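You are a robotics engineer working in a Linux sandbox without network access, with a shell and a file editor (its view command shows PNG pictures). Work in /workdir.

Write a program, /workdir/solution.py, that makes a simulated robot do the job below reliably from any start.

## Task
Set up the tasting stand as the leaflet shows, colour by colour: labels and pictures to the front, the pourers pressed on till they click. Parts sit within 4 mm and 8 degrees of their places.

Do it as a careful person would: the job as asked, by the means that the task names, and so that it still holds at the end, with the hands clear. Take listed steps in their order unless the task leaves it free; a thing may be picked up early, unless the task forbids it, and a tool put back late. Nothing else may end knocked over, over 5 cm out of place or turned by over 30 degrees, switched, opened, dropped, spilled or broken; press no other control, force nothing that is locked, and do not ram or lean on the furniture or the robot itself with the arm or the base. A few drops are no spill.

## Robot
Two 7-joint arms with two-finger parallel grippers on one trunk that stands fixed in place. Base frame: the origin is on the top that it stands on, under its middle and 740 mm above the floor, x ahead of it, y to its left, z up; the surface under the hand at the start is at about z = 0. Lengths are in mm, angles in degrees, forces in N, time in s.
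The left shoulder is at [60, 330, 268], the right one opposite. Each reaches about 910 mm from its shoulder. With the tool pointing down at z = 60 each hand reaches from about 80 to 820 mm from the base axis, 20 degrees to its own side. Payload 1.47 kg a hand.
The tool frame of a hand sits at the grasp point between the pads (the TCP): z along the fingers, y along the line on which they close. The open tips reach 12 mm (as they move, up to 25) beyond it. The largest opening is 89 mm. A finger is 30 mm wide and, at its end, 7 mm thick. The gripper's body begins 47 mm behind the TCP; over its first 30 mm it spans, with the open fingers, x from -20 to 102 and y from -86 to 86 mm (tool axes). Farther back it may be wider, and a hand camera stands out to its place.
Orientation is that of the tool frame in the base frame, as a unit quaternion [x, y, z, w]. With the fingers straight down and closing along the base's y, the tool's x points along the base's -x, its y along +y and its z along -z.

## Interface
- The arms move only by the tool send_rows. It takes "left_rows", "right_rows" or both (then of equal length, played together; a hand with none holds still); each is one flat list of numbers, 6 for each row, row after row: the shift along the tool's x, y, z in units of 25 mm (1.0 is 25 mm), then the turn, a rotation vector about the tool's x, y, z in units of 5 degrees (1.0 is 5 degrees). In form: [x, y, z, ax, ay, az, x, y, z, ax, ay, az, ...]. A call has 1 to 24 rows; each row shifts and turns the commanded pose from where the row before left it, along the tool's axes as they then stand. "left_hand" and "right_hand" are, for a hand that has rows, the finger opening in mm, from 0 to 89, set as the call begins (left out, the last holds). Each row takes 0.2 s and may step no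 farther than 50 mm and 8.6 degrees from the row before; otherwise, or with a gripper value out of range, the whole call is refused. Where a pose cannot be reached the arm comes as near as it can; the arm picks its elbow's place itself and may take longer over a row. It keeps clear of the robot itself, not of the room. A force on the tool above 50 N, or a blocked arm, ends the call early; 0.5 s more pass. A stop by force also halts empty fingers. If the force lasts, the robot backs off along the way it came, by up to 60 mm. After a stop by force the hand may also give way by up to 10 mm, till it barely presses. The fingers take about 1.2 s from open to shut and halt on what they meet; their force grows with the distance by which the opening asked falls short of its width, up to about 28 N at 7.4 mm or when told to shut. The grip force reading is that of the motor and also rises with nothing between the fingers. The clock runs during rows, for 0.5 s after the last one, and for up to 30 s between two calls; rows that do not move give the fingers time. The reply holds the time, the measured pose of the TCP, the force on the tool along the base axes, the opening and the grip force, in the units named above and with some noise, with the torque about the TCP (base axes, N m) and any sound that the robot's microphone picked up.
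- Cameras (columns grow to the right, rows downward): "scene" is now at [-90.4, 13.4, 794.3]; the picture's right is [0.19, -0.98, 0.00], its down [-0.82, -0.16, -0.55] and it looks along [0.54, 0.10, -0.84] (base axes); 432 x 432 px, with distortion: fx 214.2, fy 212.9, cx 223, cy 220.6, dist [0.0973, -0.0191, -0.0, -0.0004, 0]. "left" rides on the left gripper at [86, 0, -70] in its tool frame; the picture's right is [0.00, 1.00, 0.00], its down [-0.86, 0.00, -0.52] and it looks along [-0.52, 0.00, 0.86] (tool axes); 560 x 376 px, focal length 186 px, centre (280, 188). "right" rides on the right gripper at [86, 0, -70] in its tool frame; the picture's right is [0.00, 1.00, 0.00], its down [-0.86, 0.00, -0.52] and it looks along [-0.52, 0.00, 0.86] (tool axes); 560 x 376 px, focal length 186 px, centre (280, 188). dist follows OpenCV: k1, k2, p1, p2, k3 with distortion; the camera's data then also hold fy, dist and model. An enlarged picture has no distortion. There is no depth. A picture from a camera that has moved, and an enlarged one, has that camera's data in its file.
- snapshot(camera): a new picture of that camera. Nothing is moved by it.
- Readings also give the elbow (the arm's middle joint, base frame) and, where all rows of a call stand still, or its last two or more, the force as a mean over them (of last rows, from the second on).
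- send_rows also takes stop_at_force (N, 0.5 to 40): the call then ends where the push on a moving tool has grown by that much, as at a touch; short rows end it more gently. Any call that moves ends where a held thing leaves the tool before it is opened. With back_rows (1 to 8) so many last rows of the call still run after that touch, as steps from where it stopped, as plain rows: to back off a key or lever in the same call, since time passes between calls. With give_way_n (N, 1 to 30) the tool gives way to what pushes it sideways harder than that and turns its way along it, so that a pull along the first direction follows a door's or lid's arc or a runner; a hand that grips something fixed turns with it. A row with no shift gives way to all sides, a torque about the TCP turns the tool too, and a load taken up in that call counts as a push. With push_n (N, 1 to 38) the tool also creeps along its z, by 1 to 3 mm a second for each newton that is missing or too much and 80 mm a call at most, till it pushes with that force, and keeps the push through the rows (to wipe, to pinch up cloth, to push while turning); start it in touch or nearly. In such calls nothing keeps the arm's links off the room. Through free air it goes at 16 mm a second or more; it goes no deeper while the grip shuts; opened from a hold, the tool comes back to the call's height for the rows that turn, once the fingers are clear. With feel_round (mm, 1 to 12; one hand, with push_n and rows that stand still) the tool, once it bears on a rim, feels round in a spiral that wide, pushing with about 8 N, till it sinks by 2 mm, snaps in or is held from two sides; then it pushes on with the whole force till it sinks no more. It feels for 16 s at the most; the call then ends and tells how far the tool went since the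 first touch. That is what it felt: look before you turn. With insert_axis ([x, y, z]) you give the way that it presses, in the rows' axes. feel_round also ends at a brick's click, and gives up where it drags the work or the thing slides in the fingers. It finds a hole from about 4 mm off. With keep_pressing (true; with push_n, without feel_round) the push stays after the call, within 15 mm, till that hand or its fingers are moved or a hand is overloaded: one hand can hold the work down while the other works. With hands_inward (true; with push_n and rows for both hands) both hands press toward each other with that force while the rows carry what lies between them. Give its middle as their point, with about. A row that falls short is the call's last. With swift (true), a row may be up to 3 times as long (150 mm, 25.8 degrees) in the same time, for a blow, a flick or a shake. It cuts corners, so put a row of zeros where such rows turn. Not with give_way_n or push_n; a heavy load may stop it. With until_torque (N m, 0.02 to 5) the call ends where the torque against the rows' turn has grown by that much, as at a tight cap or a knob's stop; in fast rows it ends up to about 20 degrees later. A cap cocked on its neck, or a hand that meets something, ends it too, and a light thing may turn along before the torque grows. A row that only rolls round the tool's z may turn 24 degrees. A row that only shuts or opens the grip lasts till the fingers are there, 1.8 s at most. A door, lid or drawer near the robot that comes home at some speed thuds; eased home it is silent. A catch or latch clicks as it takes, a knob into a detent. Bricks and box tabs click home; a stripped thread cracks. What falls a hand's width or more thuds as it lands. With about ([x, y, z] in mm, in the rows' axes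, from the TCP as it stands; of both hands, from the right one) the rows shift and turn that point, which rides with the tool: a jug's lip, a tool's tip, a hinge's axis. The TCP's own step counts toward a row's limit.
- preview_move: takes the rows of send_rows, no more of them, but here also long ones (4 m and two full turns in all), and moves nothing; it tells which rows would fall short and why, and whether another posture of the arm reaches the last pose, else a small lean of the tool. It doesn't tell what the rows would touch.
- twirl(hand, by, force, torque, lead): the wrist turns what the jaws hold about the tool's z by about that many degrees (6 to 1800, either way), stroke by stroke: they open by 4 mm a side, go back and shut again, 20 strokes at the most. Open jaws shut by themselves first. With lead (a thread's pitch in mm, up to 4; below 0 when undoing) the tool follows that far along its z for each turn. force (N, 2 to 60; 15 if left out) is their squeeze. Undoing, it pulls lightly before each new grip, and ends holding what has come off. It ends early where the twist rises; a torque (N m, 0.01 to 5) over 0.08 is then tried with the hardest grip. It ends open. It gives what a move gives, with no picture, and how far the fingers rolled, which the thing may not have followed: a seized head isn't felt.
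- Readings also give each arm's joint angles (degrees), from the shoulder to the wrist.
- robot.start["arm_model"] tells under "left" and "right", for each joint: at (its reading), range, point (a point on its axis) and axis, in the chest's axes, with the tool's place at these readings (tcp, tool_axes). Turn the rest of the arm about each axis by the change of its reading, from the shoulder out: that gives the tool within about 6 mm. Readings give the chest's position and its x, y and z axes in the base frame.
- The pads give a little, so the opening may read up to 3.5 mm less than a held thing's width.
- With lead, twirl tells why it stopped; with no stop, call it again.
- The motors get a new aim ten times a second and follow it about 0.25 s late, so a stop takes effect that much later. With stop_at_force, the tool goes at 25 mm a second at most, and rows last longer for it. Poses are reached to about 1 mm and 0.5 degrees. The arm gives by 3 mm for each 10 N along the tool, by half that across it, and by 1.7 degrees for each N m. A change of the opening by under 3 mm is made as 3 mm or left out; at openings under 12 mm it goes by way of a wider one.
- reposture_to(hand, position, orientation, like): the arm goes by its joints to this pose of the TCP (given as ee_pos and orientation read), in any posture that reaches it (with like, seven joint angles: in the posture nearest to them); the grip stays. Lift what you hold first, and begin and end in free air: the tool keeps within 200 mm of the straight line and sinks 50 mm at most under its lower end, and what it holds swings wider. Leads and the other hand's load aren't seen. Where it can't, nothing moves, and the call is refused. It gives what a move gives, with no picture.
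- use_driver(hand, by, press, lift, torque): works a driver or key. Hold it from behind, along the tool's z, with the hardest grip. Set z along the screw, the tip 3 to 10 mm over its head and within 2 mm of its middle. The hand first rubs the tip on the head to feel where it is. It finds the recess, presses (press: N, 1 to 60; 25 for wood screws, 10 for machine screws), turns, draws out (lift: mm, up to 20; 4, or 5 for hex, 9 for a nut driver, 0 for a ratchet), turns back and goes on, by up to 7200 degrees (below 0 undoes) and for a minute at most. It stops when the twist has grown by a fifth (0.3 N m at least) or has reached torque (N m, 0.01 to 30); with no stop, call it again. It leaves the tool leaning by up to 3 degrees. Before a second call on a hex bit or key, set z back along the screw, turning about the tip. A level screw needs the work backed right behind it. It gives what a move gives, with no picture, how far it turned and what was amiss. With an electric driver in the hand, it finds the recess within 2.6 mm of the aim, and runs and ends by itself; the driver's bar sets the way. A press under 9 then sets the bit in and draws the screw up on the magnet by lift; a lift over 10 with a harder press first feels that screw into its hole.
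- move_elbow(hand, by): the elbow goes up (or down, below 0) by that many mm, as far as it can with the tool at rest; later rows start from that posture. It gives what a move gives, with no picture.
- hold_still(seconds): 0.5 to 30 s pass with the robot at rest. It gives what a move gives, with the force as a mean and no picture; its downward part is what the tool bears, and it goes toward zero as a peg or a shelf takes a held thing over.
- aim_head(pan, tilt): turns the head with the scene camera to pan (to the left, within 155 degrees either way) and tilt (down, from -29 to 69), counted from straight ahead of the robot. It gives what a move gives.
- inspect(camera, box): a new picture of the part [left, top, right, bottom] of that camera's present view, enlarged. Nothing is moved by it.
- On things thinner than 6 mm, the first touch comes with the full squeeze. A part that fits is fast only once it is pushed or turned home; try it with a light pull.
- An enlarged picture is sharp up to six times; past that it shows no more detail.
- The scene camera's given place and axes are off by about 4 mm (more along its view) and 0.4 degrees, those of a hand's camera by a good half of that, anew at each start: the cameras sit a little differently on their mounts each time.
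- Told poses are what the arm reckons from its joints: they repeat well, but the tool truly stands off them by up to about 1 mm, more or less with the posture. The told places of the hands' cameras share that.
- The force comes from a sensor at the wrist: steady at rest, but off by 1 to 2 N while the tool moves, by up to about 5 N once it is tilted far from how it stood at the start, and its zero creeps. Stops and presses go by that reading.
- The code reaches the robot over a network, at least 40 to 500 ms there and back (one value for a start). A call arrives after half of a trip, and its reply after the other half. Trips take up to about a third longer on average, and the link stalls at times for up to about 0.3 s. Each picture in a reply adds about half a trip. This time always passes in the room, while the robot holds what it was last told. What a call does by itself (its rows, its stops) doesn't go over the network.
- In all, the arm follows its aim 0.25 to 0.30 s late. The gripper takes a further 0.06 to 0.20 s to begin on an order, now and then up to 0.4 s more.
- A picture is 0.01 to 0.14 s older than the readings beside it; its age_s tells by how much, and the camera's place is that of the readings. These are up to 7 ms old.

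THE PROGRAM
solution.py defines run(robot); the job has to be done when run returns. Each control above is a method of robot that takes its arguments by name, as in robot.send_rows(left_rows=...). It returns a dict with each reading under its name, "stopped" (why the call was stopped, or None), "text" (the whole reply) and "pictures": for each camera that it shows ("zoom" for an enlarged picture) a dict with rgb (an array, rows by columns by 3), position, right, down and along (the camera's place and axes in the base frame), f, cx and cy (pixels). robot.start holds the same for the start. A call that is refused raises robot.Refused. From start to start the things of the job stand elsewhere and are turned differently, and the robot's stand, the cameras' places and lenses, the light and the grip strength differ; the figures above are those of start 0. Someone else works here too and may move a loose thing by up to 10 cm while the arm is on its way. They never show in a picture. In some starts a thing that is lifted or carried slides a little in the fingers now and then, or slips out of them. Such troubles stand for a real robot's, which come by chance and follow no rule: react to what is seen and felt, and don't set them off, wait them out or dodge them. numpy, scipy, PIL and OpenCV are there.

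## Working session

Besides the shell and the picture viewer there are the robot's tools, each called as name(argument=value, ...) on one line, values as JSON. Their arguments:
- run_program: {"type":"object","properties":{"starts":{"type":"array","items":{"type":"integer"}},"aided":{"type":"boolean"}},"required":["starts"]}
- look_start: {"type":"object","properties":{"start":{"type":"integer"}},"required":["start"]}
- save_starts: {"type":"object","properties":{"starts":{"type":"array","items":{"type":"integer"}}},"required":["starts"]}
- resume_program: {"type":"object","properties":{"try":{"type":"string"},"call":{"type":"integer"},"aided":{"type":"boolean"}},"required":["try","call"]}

Start 0 reads:
clock: 0.0
left_ee_pos: [386.8, 59.7, 313.4]
left_orientation: [0.0, 1.0, 0.0, 0.0]
left_force: [0.0, 0.0, 0.0]
left_ft_torque: [0.0, 0.0, 0.0]
left_grip_width: 88.8
left_finger_force: 0.0
left_joint angles: [37.4, -10.7, 2.0, 114.4, 0.4, 76.3, -140.7]
left_elbow: [56.1, 330.1, 566.1]
right_ee_pos: [380.0, -264.1, 314.4]
right_orientation: [0.003, 1.0, 0.0, -0.001]
right_force: [0.0, 0.0, 0.0]
right_ft_torque: [0.0, 0.0, 0.0]
right_grip_width: 88.8
right_finger_force: 0.1
right_joint angles: [-49.7, -45.4, 42.1, 128.6, 28.5, 88.7, 162.2]
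right_elbow: [-29.9, -169.1, 500.9]
chest position: [0.1, 0.1, 268.1]
chest axes: [[1.0, 0.0, 0.0], [0.0, 1.0, 0.0], [0.0, 0.0, 1.0]]
head pan, tilt: [10.9, 56.9]
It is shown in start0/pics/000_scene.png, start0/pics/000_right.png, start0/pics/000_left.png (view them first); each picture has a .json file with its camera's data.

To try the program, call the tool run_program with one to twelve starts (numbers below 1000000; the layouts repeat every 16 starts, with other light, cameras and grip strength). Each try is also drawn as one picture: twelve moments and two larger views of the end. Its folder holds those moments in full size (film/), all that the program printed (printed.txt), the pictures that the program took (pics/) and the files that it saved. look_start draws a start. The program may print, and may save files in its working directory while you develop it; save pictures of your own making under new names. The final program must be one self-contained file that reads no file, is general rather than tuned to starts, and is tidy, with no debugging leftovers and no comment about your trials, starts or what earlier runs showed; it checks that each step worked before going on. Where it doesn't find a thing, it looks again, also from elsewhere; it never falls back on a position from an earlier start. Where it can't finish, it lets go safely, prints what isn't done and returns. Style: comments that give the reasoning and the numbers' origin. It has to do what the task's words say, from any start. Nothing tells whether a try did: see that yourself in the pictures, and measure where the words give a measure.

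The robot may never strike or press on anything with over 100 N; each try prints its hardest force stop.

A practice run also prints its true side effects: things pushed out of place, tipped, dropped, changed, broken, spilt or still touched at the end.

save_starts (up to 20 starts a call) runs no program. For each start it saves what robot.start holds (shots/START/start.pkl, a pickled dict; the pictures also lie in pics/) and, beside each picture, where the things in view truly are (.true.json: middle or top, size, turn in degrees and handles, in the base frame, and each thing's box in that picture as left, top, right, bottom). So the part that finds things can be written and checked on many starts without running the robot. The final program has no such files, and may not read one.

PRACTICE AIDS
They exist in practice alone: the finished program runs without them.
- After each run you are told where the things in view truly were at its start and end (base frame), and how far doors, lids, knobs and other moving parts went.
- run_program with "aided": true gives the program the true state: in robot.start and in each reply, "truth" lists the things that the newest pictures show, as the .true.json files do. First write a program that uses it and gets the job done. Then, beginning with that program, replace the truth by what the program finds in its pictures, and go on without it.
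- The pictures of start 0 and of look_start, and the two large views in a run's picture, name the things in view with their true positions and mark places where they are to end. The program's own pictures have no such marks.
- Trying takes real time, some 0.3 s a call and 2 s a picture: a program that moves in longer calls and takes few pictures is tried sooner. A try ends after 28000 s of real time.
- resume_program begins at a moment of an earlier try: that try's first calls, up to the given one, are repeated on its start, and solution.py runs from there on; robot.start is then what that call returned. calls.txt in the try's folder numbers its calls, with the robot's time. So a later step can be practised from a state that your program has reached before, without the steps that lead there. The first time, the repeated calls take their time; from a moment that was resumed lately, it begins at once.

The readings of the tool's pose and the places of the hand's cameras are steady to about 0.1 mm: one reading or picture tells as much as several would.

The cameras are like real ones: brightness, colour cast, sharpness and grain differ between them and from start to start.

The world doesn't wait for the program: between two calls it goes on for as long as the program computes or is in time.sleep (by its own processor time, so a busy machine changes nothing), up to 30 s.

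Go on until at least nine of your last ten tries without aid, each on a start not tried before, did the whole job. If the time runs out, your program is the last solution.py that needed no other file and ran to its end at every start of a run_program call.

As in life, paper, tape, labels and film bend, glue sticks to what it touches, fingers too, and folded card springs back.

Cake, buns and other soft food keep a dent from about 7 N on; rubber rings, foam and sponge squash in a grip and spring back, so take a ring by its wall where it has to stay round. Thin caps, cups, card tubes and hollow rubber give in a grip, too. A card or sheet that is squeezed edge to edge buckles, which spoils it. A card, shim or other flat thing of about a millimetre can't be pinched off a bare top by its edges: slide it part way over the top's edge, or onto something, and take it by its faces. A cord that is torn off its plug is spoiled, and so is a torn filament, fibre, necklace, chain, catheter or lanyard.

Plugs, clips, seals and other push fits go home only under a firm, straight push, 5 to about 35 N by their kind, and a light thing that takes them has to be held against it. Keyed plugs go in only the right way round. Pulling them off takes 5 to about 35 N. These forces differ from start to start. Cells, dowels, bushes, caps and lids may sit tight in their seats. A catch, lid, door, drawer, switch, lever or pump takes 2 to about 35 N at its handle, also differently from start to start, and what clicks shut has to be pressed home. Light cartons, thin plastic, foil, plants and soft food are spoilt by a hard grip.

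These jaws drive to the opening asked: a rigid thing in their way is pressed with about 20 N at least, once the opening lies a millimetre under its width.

```bash
cd /workdir; ls -laR . | head -50; cat start0/pics/*.json; nproc; python3 -c "import cv2, numpy, scipy; print(cv2.__version__, numpy.__version__, scipy.__version__)"
```

```text
.:
total 16
drwxr-xr-x  4 agent agent 4096 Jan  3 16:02 .
drwxr-xr-x 22 root  root  4096 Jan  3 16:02 ..
drwxr-xr-x  2 agent agent 4096 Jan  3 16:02 pics
drwxr-xr-x  3 agent agent 4096 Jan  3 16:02 start0

./pics:
total 8
drwxr-xr-x 2 agent agent 4096 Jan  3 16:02 .
drwxr-xr-x 4 agent agent 4096 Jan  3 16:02 ..

./start0:
total 12
drwxr-xr-x 3 agent agent 4096 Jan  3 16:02 .
drwxr-xr-x 4 agent agent 4096 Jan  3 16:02 ..
drwxr-xr-x 2 agent agent 4096 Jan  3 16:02 pics

./start0/pics:
total 980
drwxr-xr-x 2 agent agent   4096 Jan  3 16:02 .
drwxr-xr-x 3 agent agent   4096 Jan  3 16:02 ..
-rw-r--r-- 1 agent agent    192 Jan  1  1970 000_left.json
-rw-r--r-- 1 agent agent 360384 Jan  1  1970 000_left.png
-rw-r--r-- 1 agent agent    195 Jan  1  1970 000_right.json
-rw-r--r-- 1 agent agent 306940 Jan  1  1970 000_right.png
-rw-r--r-- 1 agent agent    269 Jan  1  1970 000_scene.json
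-rw-r--r-- 1 agent agent 315023 Jan  1  1970 000_scene.png
{"position": [301.2, 59.7, 384.0], "right": [-0.0011, 1.0, -0.0003], "down": [0.8565, 0.0012, 0.5162], "along": [0.5162, 0.0003, -0.8565], "f": 186.0, "cx": 280.0, "cy": 188.0, "age_s": 0.119}{"position": [294.1, -263.5, 383.9], "right": [0.0028, 1.0, -0.0001], "down": [0.8571, -0.0024, 0.5151], "along": [0.5151, -0.0015, -0.8571], "f": 186.0, "cx": 280.0, "cy": 188.0, "age_s": 0.098}{"position": [-90.4, 13.4, 794.3], "right": [0.1899, -0.9818, 0.0], "down": [-0.822, -0.159, -0.5468], "along": [0.5369, 0.1038, -0.8373], "f": 214.2, "cx": 223.0, "cy": 220.6, "fy": 212.9, "dist": [0.0973, -0.0191, -0.0, -0.0004, 0], "model": "radial", "age_s": 0.113}2
4.12.0 2.3.5 1.16.1
```

View /workdir/start0/pics/000_scene.png

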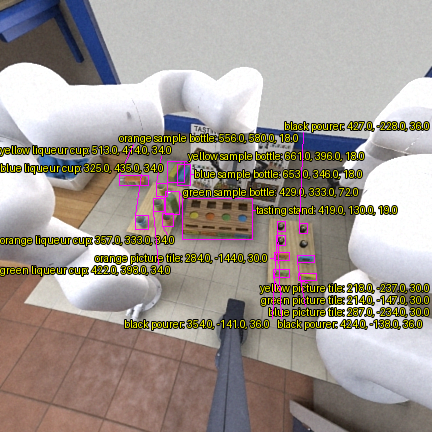

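View /workdir/start0/pics/000_left.png

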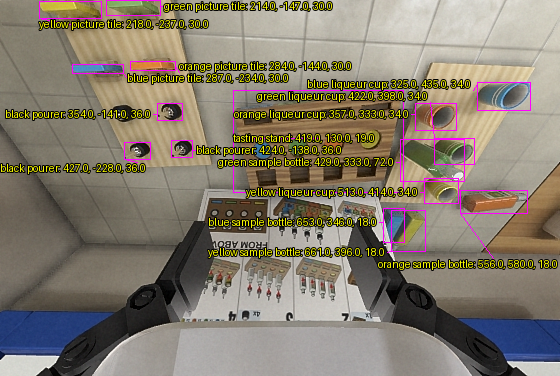

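View /workdir/start0/pics/000_right.png

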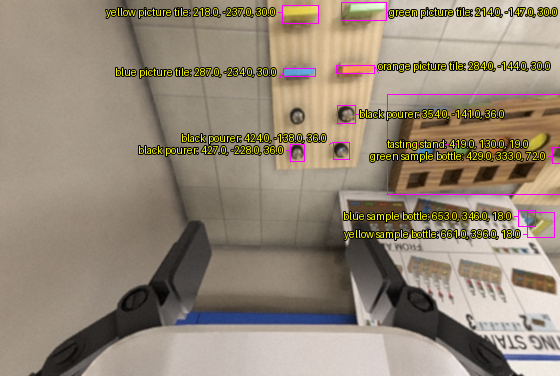

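save_starts(starts=[0,1,2,3,4,5,6,7,8,9,10,11,12,13,14,15])

```text
shots/0: start.pkl, pics/000_scene.true.json, pics/000_right.true.json, pics/000_left.true.json
shots/1: start.pkl, pics/000_scene.true.json, pics/000_right.true.json, pics/000_left.true.json
shots/2: start.pkl, pics/000_scene.true.json, pics/000_right.true.json, pics/000_left.true.json
shots/3: start.pkl, pics/000_scene.true.json, pics/000_right.true.json, pics/000_left.true.json
shots/4: start.pkl, pics/000_scene.true.json, pics/000_right.true.json, pics/000_left.true.json
shots/5: start.pkl, pics/000_scene.true.json, pics/000_right.true.json, pics/000_left.true.json
shots/6: start.pkl, pics/000_scene.true.json, pics/000_right.true.json, pics/000_left.true.json
shots/7: start.pkl, pics/000_scene.true.json, pics/000_right.true.json, pics/000_left.true.json
shots/8: start.pkl, pics/000_scene.true.json, pics/000_right.true.json, pics/000_left.true.json
shots/9: start.pkl, pics/000_scene.true.json, pics/000_right.true.json, pics/000_left.true.json
shots/10: start.pkl, pics/000_scene.true.json, pics/000_right.true.json, pics/000_left.true.json
shots/11: start.pkl, pics/000_scene.true.json, pics/000_right.true.json, pics/000_left.true.json
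shots/12: start.pkl, pics/000_scene.true.json, pics/000_right.true.json, pics/000_left.true.json
shots/13: start.pkl, pics/000_scene.true.json, pics/000_right.true.json, pics/000_left.true.json
shots/14: start.pkl, pics/000_scene.true.json, pics/000_right.true.json, pics/000_left.true.json
shots/15: start.pkl, pics/000_scene.true.json, pics/000_right.true.json, pics/000_left.true.json
```

look_start(start=1)

```text
clock: 0.0
left_ee_pos: [459.7, -54.3, 229.4]
left_orientation: [0.0, 1.0, 0.0, 0.0]
left_force: [0.0, 0.0, 0.0]
left_ft_torque: [0.0, 0.0, 0.0]
left_grip_width: 88.7
left_finger_force: 0.1
left_joint angles: [37.9, 16.3, 6.8, 96.0, -2.1, 67.8, -134.7]
left_elbow: [161.2, 244.1, 535.0]
right_ee_pos: [350.7, -512.6, 339.3]
right_orientation: [0.001, 1.0, 0.0, 0.0]
right_force: [0.0, 0.0, 0.0]
right_ft_torque: [0.0, 0.0, 0.0]
right_grip_width: 88.7
right_finger_force: 0.2
right_joint angles: [-57.8, -28.3, 19.5, 123.6, 9.2, 83.4, 138.5]
right_elbow: [24.1, -239.9, 550.0]
chest position: [0.1, -0.1, 268.2]
chest axes: [[1.0, 0.0, 0.0], [0.0, 1.0, 0.0], [0.0, 0.0, 1.0]]
head pan, tilt: [-0.6, 62.0]
pictures: runs/002_start1/pics/000_scene.png, runs/002_start1/pics/000_right.png, runs/002_start1/pics/000_left.png
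```

```bash
cd /workdir; cat shots/0/pics/000_scene.true.json; echo; python3 -c "
import pickle
s=pickle.load(open('shots/0/start.pkl','rb'))
for k,v in s.items():
    if k=='pictures':
        for c,p in v.items(): print(c,{a:(b if a!='rgb' else b.shape) for a,b in p.items()})
    else: print(k,repr(v))
"; ls shots/0/pics
```

```text
{"time_s": 0.0, "things": [{"name": "tasting stand", "centre": [419.0, 130.0, 19.0], "size": [290.0, 170.0, 38.0], "yaw": -84.0, "tilt": 0, "foot_top_z": [0.0, 38.0], "box": [182, 198, 252, 239]}, {"name": "yellow sample bottle", "centre": [661.0, 396.0, 18.0], "size": [36.0, 36.0, 126.0], "yaw": -10.0, "tilt": 90, "foot_top_z": [0.0, 36.0], "box": [167, 161, 184, 182]}, {"name": "yellow liqueur cup", "centre": [513.0, 414.0, 34.0], "size": [40.0, 39.0, 50.0], "yaw": -30.0, "tilt": 0, "foot_top_z": [9.0, 59.0], "box": [156, 183, 167, 196]}, {"name": "yellow picture tile", "centre": [218.0, -237.0, 30.0], "size": [48.0, 9.0, 42.0], "yaw": -88.0, "tilt": 0, "foot_top_z": [9.0, 51.0], "box": [298, 273, 316, 280]}, {"name": "orange sample bottle", "centre": [556.0, 580.0, 18.0], "size": [36.0, 36.0, 126.0], "yaw": 99.0, "tilt": 90, "foot_top_z": [0.0, 36.0], "box": [119, 175, 148, 185]}, {"name": "orange liqueur cup", "centre": [357.0, 333.0, 34.0], "size": [40.0, 39.0, 50.0], "yaw": 146.0, "tilt": 0, "foot_top_z": [9.0, 59.0], "box": [162, 213, 173, 226]}, {"name": "orange picture tile", "centre": [284.0, -144.0, 30.0], "size": [48.0, 9.0, 42.0], "yaw": -88.0, "tilt": 0, "foot_top_z": [9.0, 51.0], "box": [274, 252, 289, 260]}, {"name": "green sample bottle", "centre": [429.0, 333.0, 72.0], "size": [36.0, 36.0, 126.0], "yaw": -125.0, "tilt": 0, "foot_top_z": [9.0, 135.0], "box": [165, 191, 179, 214]}, {"name": "green liqueur cup", "centre": [422.0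, 398.0, 34.0], "size": [40.0, 39.0, 50.0], "yaw": 176.0, "tilt": 0, "foot_top_z": [9.0, 59.0], "box": [153, 198, 164, 211]}, {"name": "green picture tile", "centre": [214.0, -147.0, 30.0], "size": [48.0, 9.0, 42.0], "yaw": -88.0, "tilt": 0, "foot_top_z": [9.0, 51.0], "box": [273, 269, 289, 277]}, {"name": "blue sample bottle", "centre": [653.0, 346.0, 18.0], "size": [36.0, 36.0, 126.0], "yaw": -5.0, "tilt": 90, "foot_top_z": [0.0, 36.0], "box": [177, 164, 190, 185]}, {"name": "blue liqueur cup", "centre": [325.0, 435.0, 34.0], "size": [40.0, 39.0, 50.0], "yaw": 76.0, "tilt": 0, "foot_top_z": [9.0, 59.0], "box": [135, 215, 148, 229]}, {"name": "blue picture tile", "centre": [287.0, -234.0, 30.0], "size": [48.0, 9.0, 42.0], "yaw": -88.0, "tilt": 0, "foot_top_z": [9.0, 51.0], "box": [297, 255, 314, 262]}, {"name": "black pourer", "centre": [424.0, -138.0, 36.0], "size": [28.0, 28.0, 54.0], "yaw": -88.0, "tilt": 0, "foot_top_z": [9.0, 63.0], "box": [277, 221, 285, 231]}, {"name": "black pourer", "centre": [427.0, -228.0, 36.0], "size": [28.0, 28.0, 54.0], "yaw": -88.0, "tilt": 0, "foot_top_z": [9.0, 63.0], "box": [299, 223, 307, 233]}, {"name": "black pourer", "centre": [354.0, -141.0, 36.0], "size": [28.0, 28.0, 54.0], "yaw": -88.0, "tilt": 0, "foot_top_z": [9.0, 63.0], "box": [276, 235, 285, 245]}]}
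stopped None
text 'clock: 0.0\nleft_ee_pos: [386.8, 59.7, 313.4]\nleft_orientation: [0.0, 1.0, 0.0, 0.0]\nleft_force: [0.0, 0.0, 0.0]\nleft_ft_torque: [0.0, 0.0, 0.0]\nleft_grip_width: 88.8\nleft_finger_force: 0.0\nleft_joint angles: [37.4, -10.7, 2.0, 114.4, 0.4, 76.3, -140.7]\nleft_elbow: [56.1, 330.1, 566.1]\nright_ee_pos: [380.0, -264.1, 314.4]\nright_orientation: [0.003, 1.0, 0.0, -0.001]\nright_force: [0.0, 0.0, 0.0]\nright_ft_torque: [0.0, 0.0, 0.0]\nright_grip_width: 88.8\nright_finger_force: 0.1\nright_joint angles: [-49.7, -45.4, 42.1, 128.6, 28.5, 88.7, 162.2]\nright_elbow: [-29.9, -169.1, 500.9]\nchest position: [0.1, 0.1, 268.1]\nchest axes: [[1.0, 0.0, 0.0], [0.0, 1.0, 0.0], [0.0, 0.0, 1.0]]\nhead pan, tilt: [10.9, 56.9]'
clock 0.0
left_ee_pos [386.8, 59.7, 313.4]
left_orientation [0.0, 1.0, 0.0, 0.0]
left_force [0.0, 0.0, 0.0]
left_ft_torque [0.0, 0.0, 0.0]
left_grip_width 88.8
left_finger_force 0.0
left_joint angles [37.4, -10.7, 2.0, 114.4, 0.4, 76.3, -140.7]
left_elbow [56.1, 330.1, 566.1]
right_ee_pos [380.0, -264.1, 314.4]
right_orientation [0.003, 1.0, 0.0, -0.001]
right_force [0.0, 0.0, 0.0]
right_ft_torque [0.0, 0.0, 0.0]
right_grip_width 88.8
right_finger_force 0.1
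right_joint angles [-49.7, -45.4, 42.1, 128.6, 28.5, 88.7, 162.2]
right_elbow [-29.9, -169.1, 500.9]
chest position [0.1, 0.1, 268.1]
chest axes [[1.0, 0.0, 0.0], [0.0, 1.0, 0.0], [0.0, 0.0, 1.0]]
head pan, tilt [10.9, 56.9]
scene {'position': array([-90.4,  13.4, 794.3]), 'right': array([ 0.1899, -0.9818,  0.    ]), 'down': array([-0.822 , -0.159 , -0.5468]), 'along': array([ 0.5369,  0.1038, -0.8373]), 'f': 214.2, 'cx': 223.0, 'cy': 220.6, 'fy': 212.9, 'dist': array([ 0.0973, -0.0191, -0.    , -0.0004,  0.    ]), 'model': 'radial', 'age_s': 0.113, 'rgb': (432, 432, 3)}
right {'position': array([ 294.1, -263.5,  383.9]), 'right': array([ 2.8e-03,  1.0e+00, -1.0e-04]), 'down': array([ 0.8571, -0.0024,  0.5151]), 'along': array([ 0.5151, -0.0015, -0.8571]), 'f': 186.0, 'cx': 280.0, 'cy': 188.0, 'age_s': 0.098, 'rgb': (376, 560, 3)}
left {'position': array([301.2,  59.7, 384. ]), 'right': array([-1.1e-03,  1.0e+00, -3.0e-04]), 'down': array([0.8565, 0.0012, 0.5162]), 'along': array([ 5.162e-01,  3.000e-04, -8.565e-01]), 'f': 186.0, 'cx': 280.0, 'cy': 188.0, 'age_s': 0.119, 'rgb': (376, 560, 3)}
arm_model {'left': {'at': [37.42, -10.74, 1.99, 114.39, 0.37, 76.33, -140.73], 'range': [[-175.0, 175.0], [-116.0, 118.0], [-175.0, 175.0], [-3.0, 181.0], [-175.0, 175.0], [-95.0, 178.0], [-175.0, 175.0]], 'point': [[60.0, 330.0, 0.0], [60.0, 330.0, 0.0], [16.6, 363.2, 287.9], [56.5, 330.4, 297.7], [327.9, 107.7, 292.1], [327.9, 107.7, 292.1], [386.7, 59.6, 195.1]], 'axis': [[0.0, 0.0, -1.0], [0.6076, 0.7942, 0.0], [0.148, -0.1132, -0.9825], [0.6344, 0.773, 0.0065], [-0.7521, 0.6153, 0.2362], [0.6333, 0.7739, 0.0002], [-0.0003, -0.0001, 1.0]], 'slides': [False, False, False, False, False, False, False], 'tcp': [386.8, 59.6, 45.3], 'tool_axes': [[-1.0, 0.0004, -0.0003], [0.0004, 1.0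, 0.0001], [0.0003, 0.0001, -1.0]]}, 'right': {'at': [-49.7, -45.42, 42.06, 128.56, 28.52, 88.7, 162.17], 'range': [[-175.0, 175.0], [-116.0, 118.0], [-175.0, 175.0], [-3.0, 181.0], [-175.0, 175.0], [-95.0, 178.0], [-175.0, 175.0]], 'point': [[60.0, -330.0, 0.0], [60.0, -330.0, 0.0], [-75.0, -170.8, 205.7], [-30.5, -168.9, 233.4], [308.0, -240.7, 293.3], [308.0, -240.7, 293.3], [380.1, -264.2, 196.2]], 'axis': [[0.0, 0.0, 1.0], [0.7626, 0.6468, 0.0], [-0.4608, 0.5432, 0.7018], [0.2622, 0.8388, -0.4772], [0.9502, -0.3106, -0.0239], [0.3107, 0.9505, 0.0001], [-0.0012, 0.0005, -1.0]], 'slides': [False, False, False, False, False, False, False], 'tcp': [380.0, -264.2, 46.4], 'tool_axes': [[-1.0, 0.0047, 0.0012], [0.0047, 1.0, 0.0005], [-0.0012, 0.0005, -1.0]]}}
000_left.json
000_left.png
000_left.true.json
000_right.json
000_right.png
000_right.true.json
000_scene.json
000_scene.png
000_scene.true.json
```

View /workdir/runs/002_start1/pics/000_scene.png

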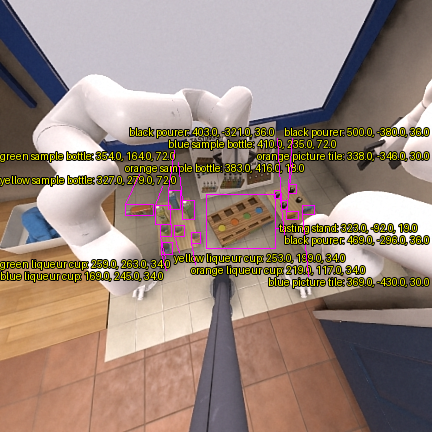

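```bash
cd /workdir; cat > tab.py <<'E'
import json,glob,pickle,sys
for s in range(16):
    th={}
    for c in ('scene','left','right'):
        for t in json.load(open(f'shots/{s}/pics/000_{c}.true.json'))['things']:
            th[(t['name'],tuple(t['centre']))]=t
    st=pickle.load(open(f'shots/{s}/start.pkl','rb'))
    print('==',s,st['left_ee_pos'],st['right_ee_pos'],st['head pan, tilt'],st['pictures']['scene']['position'], st['pictures']['scene']['f'],st['pictures']['left']['f'],st['pictures']['right']['f'])
    for k in sorted(th,key=lambda k:(k[0].split()[-1],k[0])):
        t=th[k]; print('  ',t['name'],t['centre'],t['size'],t['yaw'],t['tilt'],t['foot_top_z'],{a:b for a,b in t.items() if a not in('name','centre','size','yaw','tilt','foot_top_z','box')} or '')
E
python3 tab.py
```

```text
== 0 [386.8, 59.7, 313.4] [380.0, -264.1, 314.4] [10.9, 56.9] [-90.4  13.4 794.3] 214.2 186.0 186.0
   blue sample bottle [653.0, 346.0, 18.0] [36.0, 36.0, 126.0] -5.0 90 [0.0, 36.0] 
   green sample bottle [429.0, 333.0, 72.0] [36.0, 36.0, 126.0] -125.0 0 [9.0, 135.0] 
   orange sample bottle [556.0, 580.0, 18.0] [36.0, 36.0, 126.0] 99.0 90 [0.0, 36.0] 
   yellow sample bottle [661.0, 396.0, 18.0] [36.0, 36.0, 126.0] -10.0 90 [0.0, 36.0] 
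   blue liqueur cup [325.0, 435.0, 34.0] [40.0, 39.0, 50.0] 76.0 0 [9.0, 59.0] 
   green liqueur cup [422.0, 398.0, 34.0] [40.0, 39.0, 50.0] 176.0 0 [9.0, 59.0] 
   orange liqueur cup [357.0, 333.0, 34.0] [40.0, 39.0, 50.0] 146.0 0 [9.0, 59.0] 
   yellow liqueur cup [513.0, 414.0, 34.0] [40.0, 39.0, 50.0] -30.0 0 [9.0, 59.0] 
   black pourer [424.0, -138.0, 36.0] [28.0, 28.0, 54.0] -88.0 0 [9.0, 63.0] 
   black pourer [427.0, -228.0, 36.0] [28.0, 28.0, 54.0] -88.0 0 [9.0, 63.0] 
   black pourer [354.0, -141.0, 36.0] [28.0, 28.0, 54.0] -88.0 0 [9.0, 63.0] 
   tasting stand [419.0, 130.0, 19.0] [290.0, 170.0, 38.0] -84.0 0 [0.0, 38.0] 
   blue picture tile [287.0, -234.0, 30.0] [48.0, 9.0, 42.0] -88.0 0 [9.0, 51.0] 
   green picture tile [214.0, -147.0, 30.0] [48.0, 9.0, 42.0] -88.0 0 [9.0, 51.0] 
   orange picture tile [284.0, -144.0, 30.0] [48.0, 9.0, 42.0] -88.0 0 [9.0, 51.0] 
   yellow picture tile [218.0, -237.0, 30.0] [48.0, 9.0, 42.0] -88.0 0 [9.0, 51.0] 
== 1 [459.7, -54.3, 229.4] [350.7, -512.6, 339.3] [-0.6, 62.0] [-9.520e+01 -7.000e-01  7.881e+02] 173.5 186.0 186.0
   blue sample bottle [410.0, 235.0, 72.0] [36.0, 36.0, 126.0] -177.0 0 [9.0, 135.0] 
   green sample bottle [354.0, 164.0, 72.0] [36.0, 36.0, 126.0] -126.0 0 [9.0, 135.0] 
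   orange sample bottle [383.0, 416.0, 18.0] [36.0, 36.0, 126.0] 102.0 90 [0.0, 36.0] 
   yellow sample bottle [327.0, 279.0, 72.0] [36.0, 36.0, 126.0] -77.0 0 [9.0, 135.0] 
   blue liqueur cup [169.0, 245.0, 34.0] [40.0, 39.0, 50.0] -167.0 0 [9.0, 59.0] 
   green liqueur cup [259.0, 263.0, 34.0] [40.0, 39.0, 50.0] -77.0 0 [9.0, 59.0] 
   orange liqueur cup [219.0, 117.0, 34.0] [40.0, 39.0, 50.0] -98.0 0 [9.0, 59.0] 
   yellow liqueur cup [253.0, 199.0, 34.0] [40.0, 39.0, 50.0] 174.0 0 [9.0, 59.0] 
   black pourer [469.0, -296.0, 36.0] [28.0, 28.0, 54.0] -69.0 0 [9.0, 63.0] 
   black pourer [500.0, -380.0, 36.0] [28.0, 28.0, 54.0] -69.0 0 [9.0, 63.0] 
   black pourer [403.0, -321.0, 36.0] [28.0, 28.0, 54.0] -69.0 0 [9.0, 63.0] 
   tasting stand [323.0, -92.0, 19.0] [290.0, 170.0, 38.0] -63.0 0 [0.0, 38.0] 
   blue picture tile [369.0, -430.0, 30.0] [48.0, 9.0, 42.0] -69.0 0 [9.0, 51.0] 
   green picture tile [272.0, -370.0, 30.0] [48.0, 9.0, 42.0] -69.0 0 [9.0, 51.0] 
   orange picture tile [338.0, -346.0, 30.0] [48.0, 9.0, 42.0] -69.0 0 [9.0, 51.0] 
   yellow picture tile [304.0, -455.0, 30.0] [48.0, 9.0, 42.0] -69.0 0 [9.0, 51.0] Traceback (most recent call last):
  File "/workdir/tab.py", line 8, in <module>
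    print('==',s,st['left_ee_pos'],st['right_ee_pos'],st['head pan, tilt'],st['pictures']['scene']['position'], st['pictures']['scene']['f'],st['pictures']['left']['f'],st['pictures']['right']['f'])
                                                      ~~^^^^^^^^^^^^^^^^^^
KeyError: 'head pan, tilt'
```

```bash
cd /workdir; mkdir -p v; python3 -c "
import pickle,cv2,numpy as np
for g in range(4):
    ims=[]
    for s in range(4*g,4*g+4):
        st=pickle.load(open(f'shots/{s}/start.pkl','rb'))
        ims.append(cv2.resize(st['pictures']['scene']['rgb'][...,::-1],None,fx=1.8,fy=1.8,interpolation=cv2.INTER_CUBIC))
    cv2.imwrite(f'v/sc{g}.png',np.vstack([np.hstack(ims[:2]),np.hstack(ims[2:])]))
"
```

```text
(no output)
```

```bash
cd /workdir; sed -i "s/st\['head pan, tilt'\]/st.get('head pan, tilt')/" tab.py; python3 tab.py | sed 's/sample //; s/liqueur //; s/picture //; s/\.0//g; s/\[36, 36, 126\]//; s/\[40, 39, 50\]//; s/\[28, 28, 54\]//; s/\[48, 9, 42\]//; s/0 \[9, [0-9]*\]//' | tail -n +34 | tr -s ' ' | tr '\n' ';' | sed 's/==/\n==/g'
```

```text
 yellow tile [304, -455, 30] -69 ;
== 2 [387.3, -58.4, 338.7] [665.1, -329.7, 215.8] None [-3390.5 1684.8 1593. ] 325.1 186 186; pourer board [460, -355, 10] [180, 290, 19] -60 0 [0, 19] ; blue bottle [310, 213, 72] 44 ; green bottle [352, 112, 18] -55 90 [0, 36] ; orange bottle [280, 334, 72] 54 ; yellow bottle [241, 191, 72] -55 ; orange cup [114, 129, 34] -15 ; leaflet [556, 47, 133] [420, 193, 265] -54 0 [0, 265] ; black pourer [524, -266, 36] -60 ; black pourer [569, -344, 36] -60 ; black pourer [438, -343, 20] -145 107 [-5, 44] ; black pourer [508, -379, 36] -60 ; tasting stand [287, -112, 19] [290, 170, 38] -122 0 [0, 38] ; blue tile [448, -414, 30] -60 ; green tile [342, -371, 30] -60 ; orange tile [403, -336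, 30] -60 ; yellow tile [387, -449, 30] -60 ;
== 3 [461.9, -23.9, 274.7] [370.1, -479.3, 297.9] [11.4, 58] [-91.7 13.8 792.9] 169 186 186; blue bottle [665, 271, 18] 169 90 [0, 36] ; green bottle [468, 304, 72] -91 ; orange bottle [563, 417, 72] 33 ; yellow bottle [356, 526, 18] 175 90 [0, 36] ; blue cup [342, 263, 34] 11 ; green cup [396, 431, 34] -88 ; orange cup [241, 337, 18] 85 85 [-12, 48] ; yellow cup [362, 361, 34] -147 ; black pourer [444, -248, 36] -108 ; black pourer [415, -333, 36] -108 ; black pourer [398, -238, 23] 45 9 ; tasting stand [336, 45, 19] [290, 170, 38] -78 0 [0, 38] ; blue tile [283, -289, 30] -108 ; green tile [245, -181, 30] -108 ; orange tile [311, -203, 30] -108 ; yellow tile [216, -267, 30] -108 ;
== 4 [389.6, -38.4, 332.4] [665.6, -329.2, 215.9] None [-2199. 3079.9 1156.1] 228.5 186 186; blue bottle [589, 346, 18] 1 90 [0, 36] ; green bottle [456, 195, 18] 107 90 [0, 36] ; orange bottle [317, 391, 72] 143 ; yellow bottle [351, 329, 72] -131 ; orange cup [249, 269, 34] 93 ; yellow cup [443, 405, 34] -56 ; leaflet [628, 79, 133] [420, 193, 265] -83 0 [0, 265] ; black pourer [436, -181, 23] 93 9 ; black pourer [462, -261, 36] -86 ; black pourer [385, -176, 36] -86 ; black pourer [392, -266, 36] -86 ; tasting stand [318, 23, 19] [290, 170, 38] -10 0 [0, 38] ; blue tile [322, -271, 30] -86 ; green tile [246, -186, 30] -86 ; orange tile [316, -181, 30] -86 ; yellow tile [252, -276, 30] -86 ;
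== 5 [462, -20.1, 356.4] [421, -437.6, 286.6] None [-2024.2 3768.3 1038.2] 369.7 186 186; pourer board [328, -242, 10] [180, 290, 19] -96 0 [0, 19] ; blue bottle [483, 201, 18] 95 90 [0, 36] ; green bottle [533, 368, 72] -170 ; orange bottle [351, 244, 46] 6 63 [-3, 95] ; yellow bottle [637, 452, 18] -4 90 [0, 36] ; blue cup [219, 451, 18] -38 85 [-5, 41] ; green cup [367, 450, 34] 29 ; yellow cup [376, 359, 34] 52 ; leaflet [618, 51, 133] [420, 193, 265] -93 0 [0, 265] ; black pourer [432, -207, 36] -96 ; black pourer [423, -297, 36] -96 ; black pourer [349, -220, 23] -48 9 ; black pourer [353, -290, 36] -96 ; tasting stand [315, 91, 19] [290, 170, 38] 34 0 [0, 38] ; blue tile [283, -283, 30] -96 ; orange tile [292, -194, 30] -96 ;
== 6 [462.2, -19.2, 304.1] [440.6, -371.8, 291.2] [18.2, 61.2] [-97.5 20.5 789. ] 183.1 186 186; blue bottle [522, 411, 18] -85 90 [0, 36] ; green bottle [336, 364, 72] -86 ; orange bottle [373, 616, 18] -77 90 [0, 36] ; yellow bottle [319, 469, 72] -85 ; green cup [372, 470, 34] -174 ; orange cup [203, 357, 34] -3 ; yellow cup [265, 332, 34] -158 ; black pourer [364, -170, 23] 135 9 ; black pourer [375, -243, 36] -94 ; black pourer [294, -163, 23] -43 9 ; black pourer [305, -238, 36] -94 ; tasting stand [261, 117, 19] [290, 170, 38] -65 0 [0, 38] ; blue tile [235, -232, 30] -94 ; green tile [172, -138, 30] -94 ; orange tile [241, -143, 30] -94 ; yellow tile [165, -227, 30] -94 ;
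== 7 [462.5, -24.4, 311.5] [396.6, -371.9, 331.2] [18.3, 60.1] [-96.2 21.1 790.4] 199.8 186 186; pourer board [308, -191, 10] [180, 290, 19] -85 0 [0, 19] ; blue bottle [298, 426, 72] -16 ; green bottle [352, 481, 72] -105 ; orange bottle [527, 468, 18] -87 90 [0, 36] ; yellow bottle [364, 421, 72] 17 ; yellow cup [266, 350, 34] -83 ; leaflet [556, 113, 133] [420, 193, 265] -85 0 [0, 265] ; black pourer [404, -138, 36] -85 ; black pourer [412, -228, 36] -85 ; black pourer [335, -144, 36] -85 ; black pourer [342, -234, 36] -85 ; tasting stand [245, 99, 19] [290, 170, 38] 4 0 [0, 38] ; blue tile [272, -239, 30] -85 ; green tile [195, -155, 30] -85 ; orange tile [265, -150, 30] -85 ; yellow tile [202, -245, 30] -85 ;
== 8 [460.2, 53.3, 252.8] [368.6, -386.6, 324.2] [16, 59.7] [-95. 18.6 790.8] 152 186 186; blue bottle [352, 463, 72] -55 ; green bottle [373, 358, 72] -78 ; yellow bottle [443, 476, 72] -17 ; blue cup [217, 390, 34] -26 ; green cup [293, 463, 34] -170 ; orange cup [248, 305, 34] -93 ; yellow cup [307, 371, 34] 139 ; black pourer [482, -116, 36] -76 ; black pourer [504, -203, 36] -76 ; black pourer [414, -133, 36] -76 ; black pourer [437, -221, 36] -76 ; tasting stand [325, 54, 19] [290, 170, 38] -11 0 [0, 38] ; blue tile [369, -238, 30] -76 ; green tile [279, -168, 30] -76 ; orange tile [346, -151, 30] -76 ; yellow tile [301, -255, 30] -76 ;
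== 9 [459.5, -54.9, 230.9] [294.6, -446.4, 318.3] [5, 57.4] [-90.1 6.1 793.6] 207.1 186 186; blue bottle [513, 118, 18] -5 90 [0, 36] ; green bottle [507, 306, 72] -46 ; orange bottle [611, 450, 18] -111 90 [0, 36] ; yellow bottle [684, 290, 18] -97 90 [0, 36] ; blue cup [414, 238, 34] -122 ; green cup [424, 378, 34] -135 ; orange cup [313, 191, 18] 172 85 [-11, 46] ; yellow cup [489, 376, 34] -9 ; black pourer [387, -224, 36] -101 ; black pourer [370, -312, 36] -101 ; black pourer [303, -186, 23] -2 9 ; tasting stand [372, 2, 19] [290, 170, 38] 87 0 [0, 38] ; blue tile [232, -286, 30] -101 ; green tile [181, -184, 30] -101 ; orange tile [249, -198, 30] -101 ; yellow tile [164, -273, 30] -101 ;
== 10 [384, -75.8, 306.7] [396.7, -503, 266.1] None [-3299.2 1652.4 978.8] 241 186 186; pourer board [457, -369, 10] [180, 290, 19] -55 0 [0, 19] ; blue bottle [202, 246, 72] -61 ; green bottle [242, 410, 18] -159 90 [0, 36] ; orange bottle [291, 258, 72] -3 ; yellow bottle [136, 54, 72] -85 ; blue cup [264, 181, 34] 105 ; yellow cup [235, 52, 18] 36 85 [-10, 46] ; black pourer [512, -275, 36] -55 ; black pourer [564, -348, 36] -55 ; black pourer [452, -357, 20] -108 108 [-5, 45] ; black pourer [507, -389, 36] -55 ; tasting stand [331, -96, 19] [290, 170, 38] -70 0 [0, 38] ; blue tile [450, -429, 30] -55 ; green tile [341, -396, 30] -55 ; orange tile [398, -355, 30] -55 ; yellow tile [393, -469, 30] -55 ;
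== 11 [384.4, -75.6, 359.1] [434.9, -470.9, 306.9] None [-2189.2 3541.8 1180.7] 337.5 186 186; blue bottle [448, 305, 72] -87 ; green bottle [379, 274, 72] -18 ; orange bottle [493, 536, 18] 89 90 [0, 36] ; yellow bottle [404, 385, 72] -89 ; blue cup [151, 424, 18] 144 85 [-5, 41] ; green cup [303, 388, 34] -87 ; orange cup [205, 310, 34] -56 ; yellow cup [460, 366, 34] -94 ; leaflet [587, 24, 133] [420, 193, 265] -88 0 [0, 265] ; black pourer [390, -190, 36] -85 ; black pourer [398, -279, 36] -85 ; black pourer [321, -196, 36] -85 ; black pourer [329, -286, 36] -85 ; tasting stand [343, 45, 19] [290, 170, 38] -104 0 [0, 38] ; blue tile [259, -292, 30] -85 ; orange tile [251, -202, 30] -85 ;
== 12 [506.6, -14.7, 299.9] [366.7, -377.5, 359.5] None [-2130. 3632.2 1220.2] 464.6 186 186; blue bottle [445, 559, 18] 95 90 [0, 36] ; green bottle [403, 206, 18] -93 90 [0, 36] ; orange bottle [515, 423, 72] -92 ; yellow bottle [435, 430, 72] 178 ; blue cup [306, 451, 34] -29 ; green cup [400, 520, 18] 166 85 [-6, 41] ; orange cup [222, 267, 18] 128 85 [-4, 40] ; yellow cup [380, 356, 34] 126 ; black pourer [431, -174, 36] -95 ; black pourer [423, -264, 36] -95 ; black pourer [362, -168, 36] -95 ; tasting stand [324, 76, 19] [290, 170, 38] -70 0 [0, 38] ; blue tile [284, -252, 30] -95 ; green tile [222, -156, 30] -95 ; orange tile [292, -162, 30] -95 ; yellow tile [214, -245, 30] -95 ;
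== 13 [462.4, 15.6, 319.6] [359.5, -395.8, 320.6] None [-1878. 3419.1 778.1] 175.1 186 186; pourer board [312, -198, 10] [180, 290, 19] -74 0 [0, 19] ; blue bottle [248, 395, 72] 138 ; green bottle [243, 473, 72] -50 ; orange bottle [526, 446, 18] -97 90 [0, 36] ; green cup [386, 365, 34] 22 ; orange cup [278, 334, 34] -17 ; leaflet [551, 60, 133] [420, 193, 265] -81 0 [0, 265] ; black pourer [396, -128, 36] -74 ; black pourer [420, -215, 36] -74 ; black pourer [329, -147, 36] -74 ; black pourer [353, -233, 36] -74 ; tasting stand [320, 105, 19] [290, 170, 38] 103 0 [0, 38] ; blue tile [286, -252, 30] -74 ; green tile [194, -184, 30] -74 ; orange tile [261, -166, 30] -74 ; yellow tile [218, -271, 30] -74 ;
== 14 [554.5, 10.6, 263.9] [322.4, -447.8, 361.2] [4.9, 63.4] [-97. 5.4 786.6] 183.3 186 186; blue bottle [387, 353, 72] -25 ; green bottle [389, 178, 18] -74 90 [0, 36] ; orange bottle [393, 429, 72] -156 ; yellow bottle [295, 327, 72] 102 ; orange cup [197, 279, 34] -144 ; yellow cup [290, 252, 34] 37 ; leaflet [587, 80, 133] [420, 193, 265] -77 0 [0, 265] ; black pourer [468, -157, 36] -72 ; black pourer [496, -243, 36] -72 ; black pourer [401, -179, 36] -72 ; black pourer [429, -265, 36] -72 ; tasting stand [297, 45, 19] [290, 170, 38] 164 0 [0, 38] ; blue tile [362, -286, 30] -72 ; green tile [268, -222, 30] -72 ; orange tile [335, -200, 30] -72 ; yellow tile [296, -308, 30] -72 ;
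== 15 [388.3, 45.9, 304.6] [329.7, -211.2, 260.3] [16.9, 56.8] [-92.2 20.7 794.3] 191.8 186 186; blue bottle [614, 368, 18] -3 90 [0, 36] ; green bottle [448, 589, 18] -174 90 [0, 36] ; orange bottle [410, 276, 53] -90 61 [7, 99] ; yellow bottle [434, 448, 72] 118 ; blue cup [241, 477, 34] 56 ; green cup [329, 470, 34] -66 ; orange cup [273, 400, 34] -147 ; yellow cup [346, 367, 34] -88 ; black pourer [443, -91, 36] -85 ; black pourer [451, -181, 36] -85 ; black pourer [373, -97, 36] -85 ; tasting stand [358, 118, 19] [290, 170, 38] -88 0 [0, 38] ; blue tile [311, -193, 30] -85 ; green tile [234, -109, 30] -85 ; orange tile [303, -103, 30] -85 ; yellow tile [241, -199, 30] -85 ;
```

View /workdir/v/sc0.png

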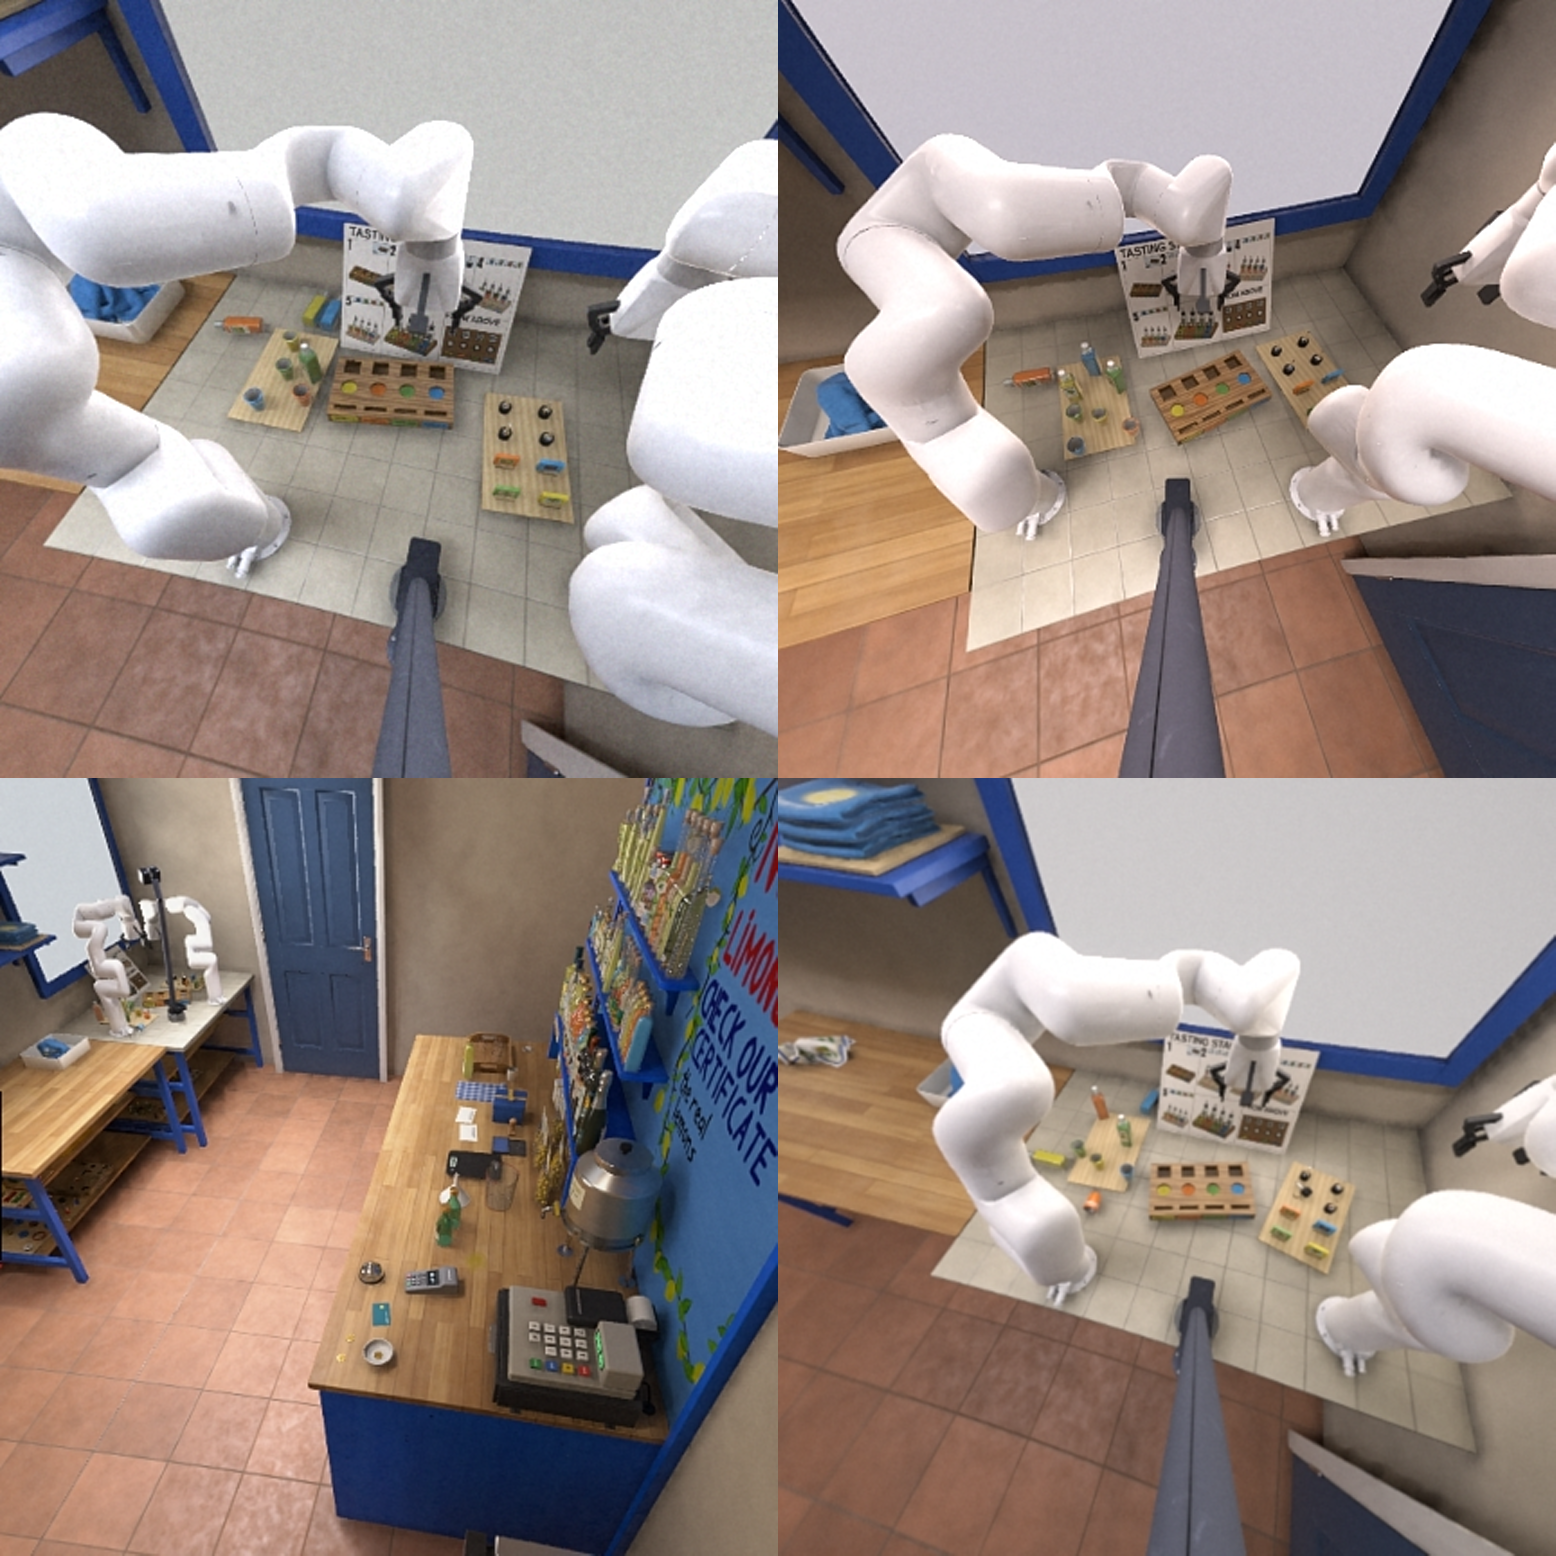

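```bash
cd /workdir; cat > lib0.py <<'E'
import numpy as np, cv2, pickle
from scipy.spatial.transform import Rotation as Rot
class R0:
    def __init__(s, robot):
        s.r=robot; s.last=robot.start
        s.cmd={h:(np.array(robot.start[h+'_ee_pos'],float),Rot.from_quat(robot.start[h+'_orientation']).as_matrix()) for h in('left','right')}
    def rows(s,h,p,R,step=45,ang=8):
        p0,R0=s.cmd[h]
        rv=Rot.from_matrix(R0.T@R).as_rotvec()
        n=int(max(1,np.ceil(np.linalg.norm(p-p0)/step),np.ceil(np.degrees(np.linalg.norm(rv))/ang)))
        out=[];Rc=R0
        for i in range(n):
            out.append(list(Rc.T@(p-p0)/n/25)+list(np.degrees(rv)/n/5)); Rc=Rc@Rot.from_rotvec(rv/n).as_matrix()
        return out
    def move(s,h,p,R,grip=None,step=45,**k):
        p=np.array(p,float)
        rows=s.rows(h,p,R,step)
        for i in range(0,len(rows),24):
            a={h+'_rows':[float(x) for r in rows[i:i+24] for x in r]}
            if grip is not None:a[h+'_hand']=grip
            s.last=s.r.send_rows(**a,**k)
        s.cmd[h]=(p,R)
        if s.last['stopped']: s.sync(h)
        return s.last
    def sync(s,h):
        s.cmd[h]=(np.array(s.last[h+'_ee_pos'],float),Rot.from_quat(s.last[h+'_orientation']).as_matrix())
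DOWN=np.array([[-1,0,0],[0,1,0],[0,0,-1.]])
def down(yaw=0,pitch=0):
    return Rot.from_euler('z',yaw,degrees=True).as_matrix()@Rot.from_euler('y',-pitch,degrees=True).as_matrix()@DOWN
E
cat > mk.sh <<'E'
#!/bin/bash
cat "$@" > solution.py
E
chmod +x mk.sh
cat > e1.py <<'E'
def run(robot):
    r=R0(robot)
    o=r.move('left',[430,130,260],down(6,35))
    print(o['text']); print(o.keys(), o['pictures'].keys())
    o=robot.snapshot(camera='left'); print(o['text'])
    for box in ([140,90,280,210],[280,90,420,210],[140,170,280,290],[280,170,420,290],[120,60,440,300]):
        o=robot.inspect(camera='left',box=box); print(o['text'],{k:(v if k!='rgb' else v.shape) for k,v in o['pictures']['zoom'].items()})
    o=r.move('left',[430,130,220],down(6,0))
    o=robot.snapshot(camera='left')
    o=robot.inspect(camera='left',box=[100,0,460,240])
E
./mk.sh lib0.py e1.py
```

```text
(no output)
```

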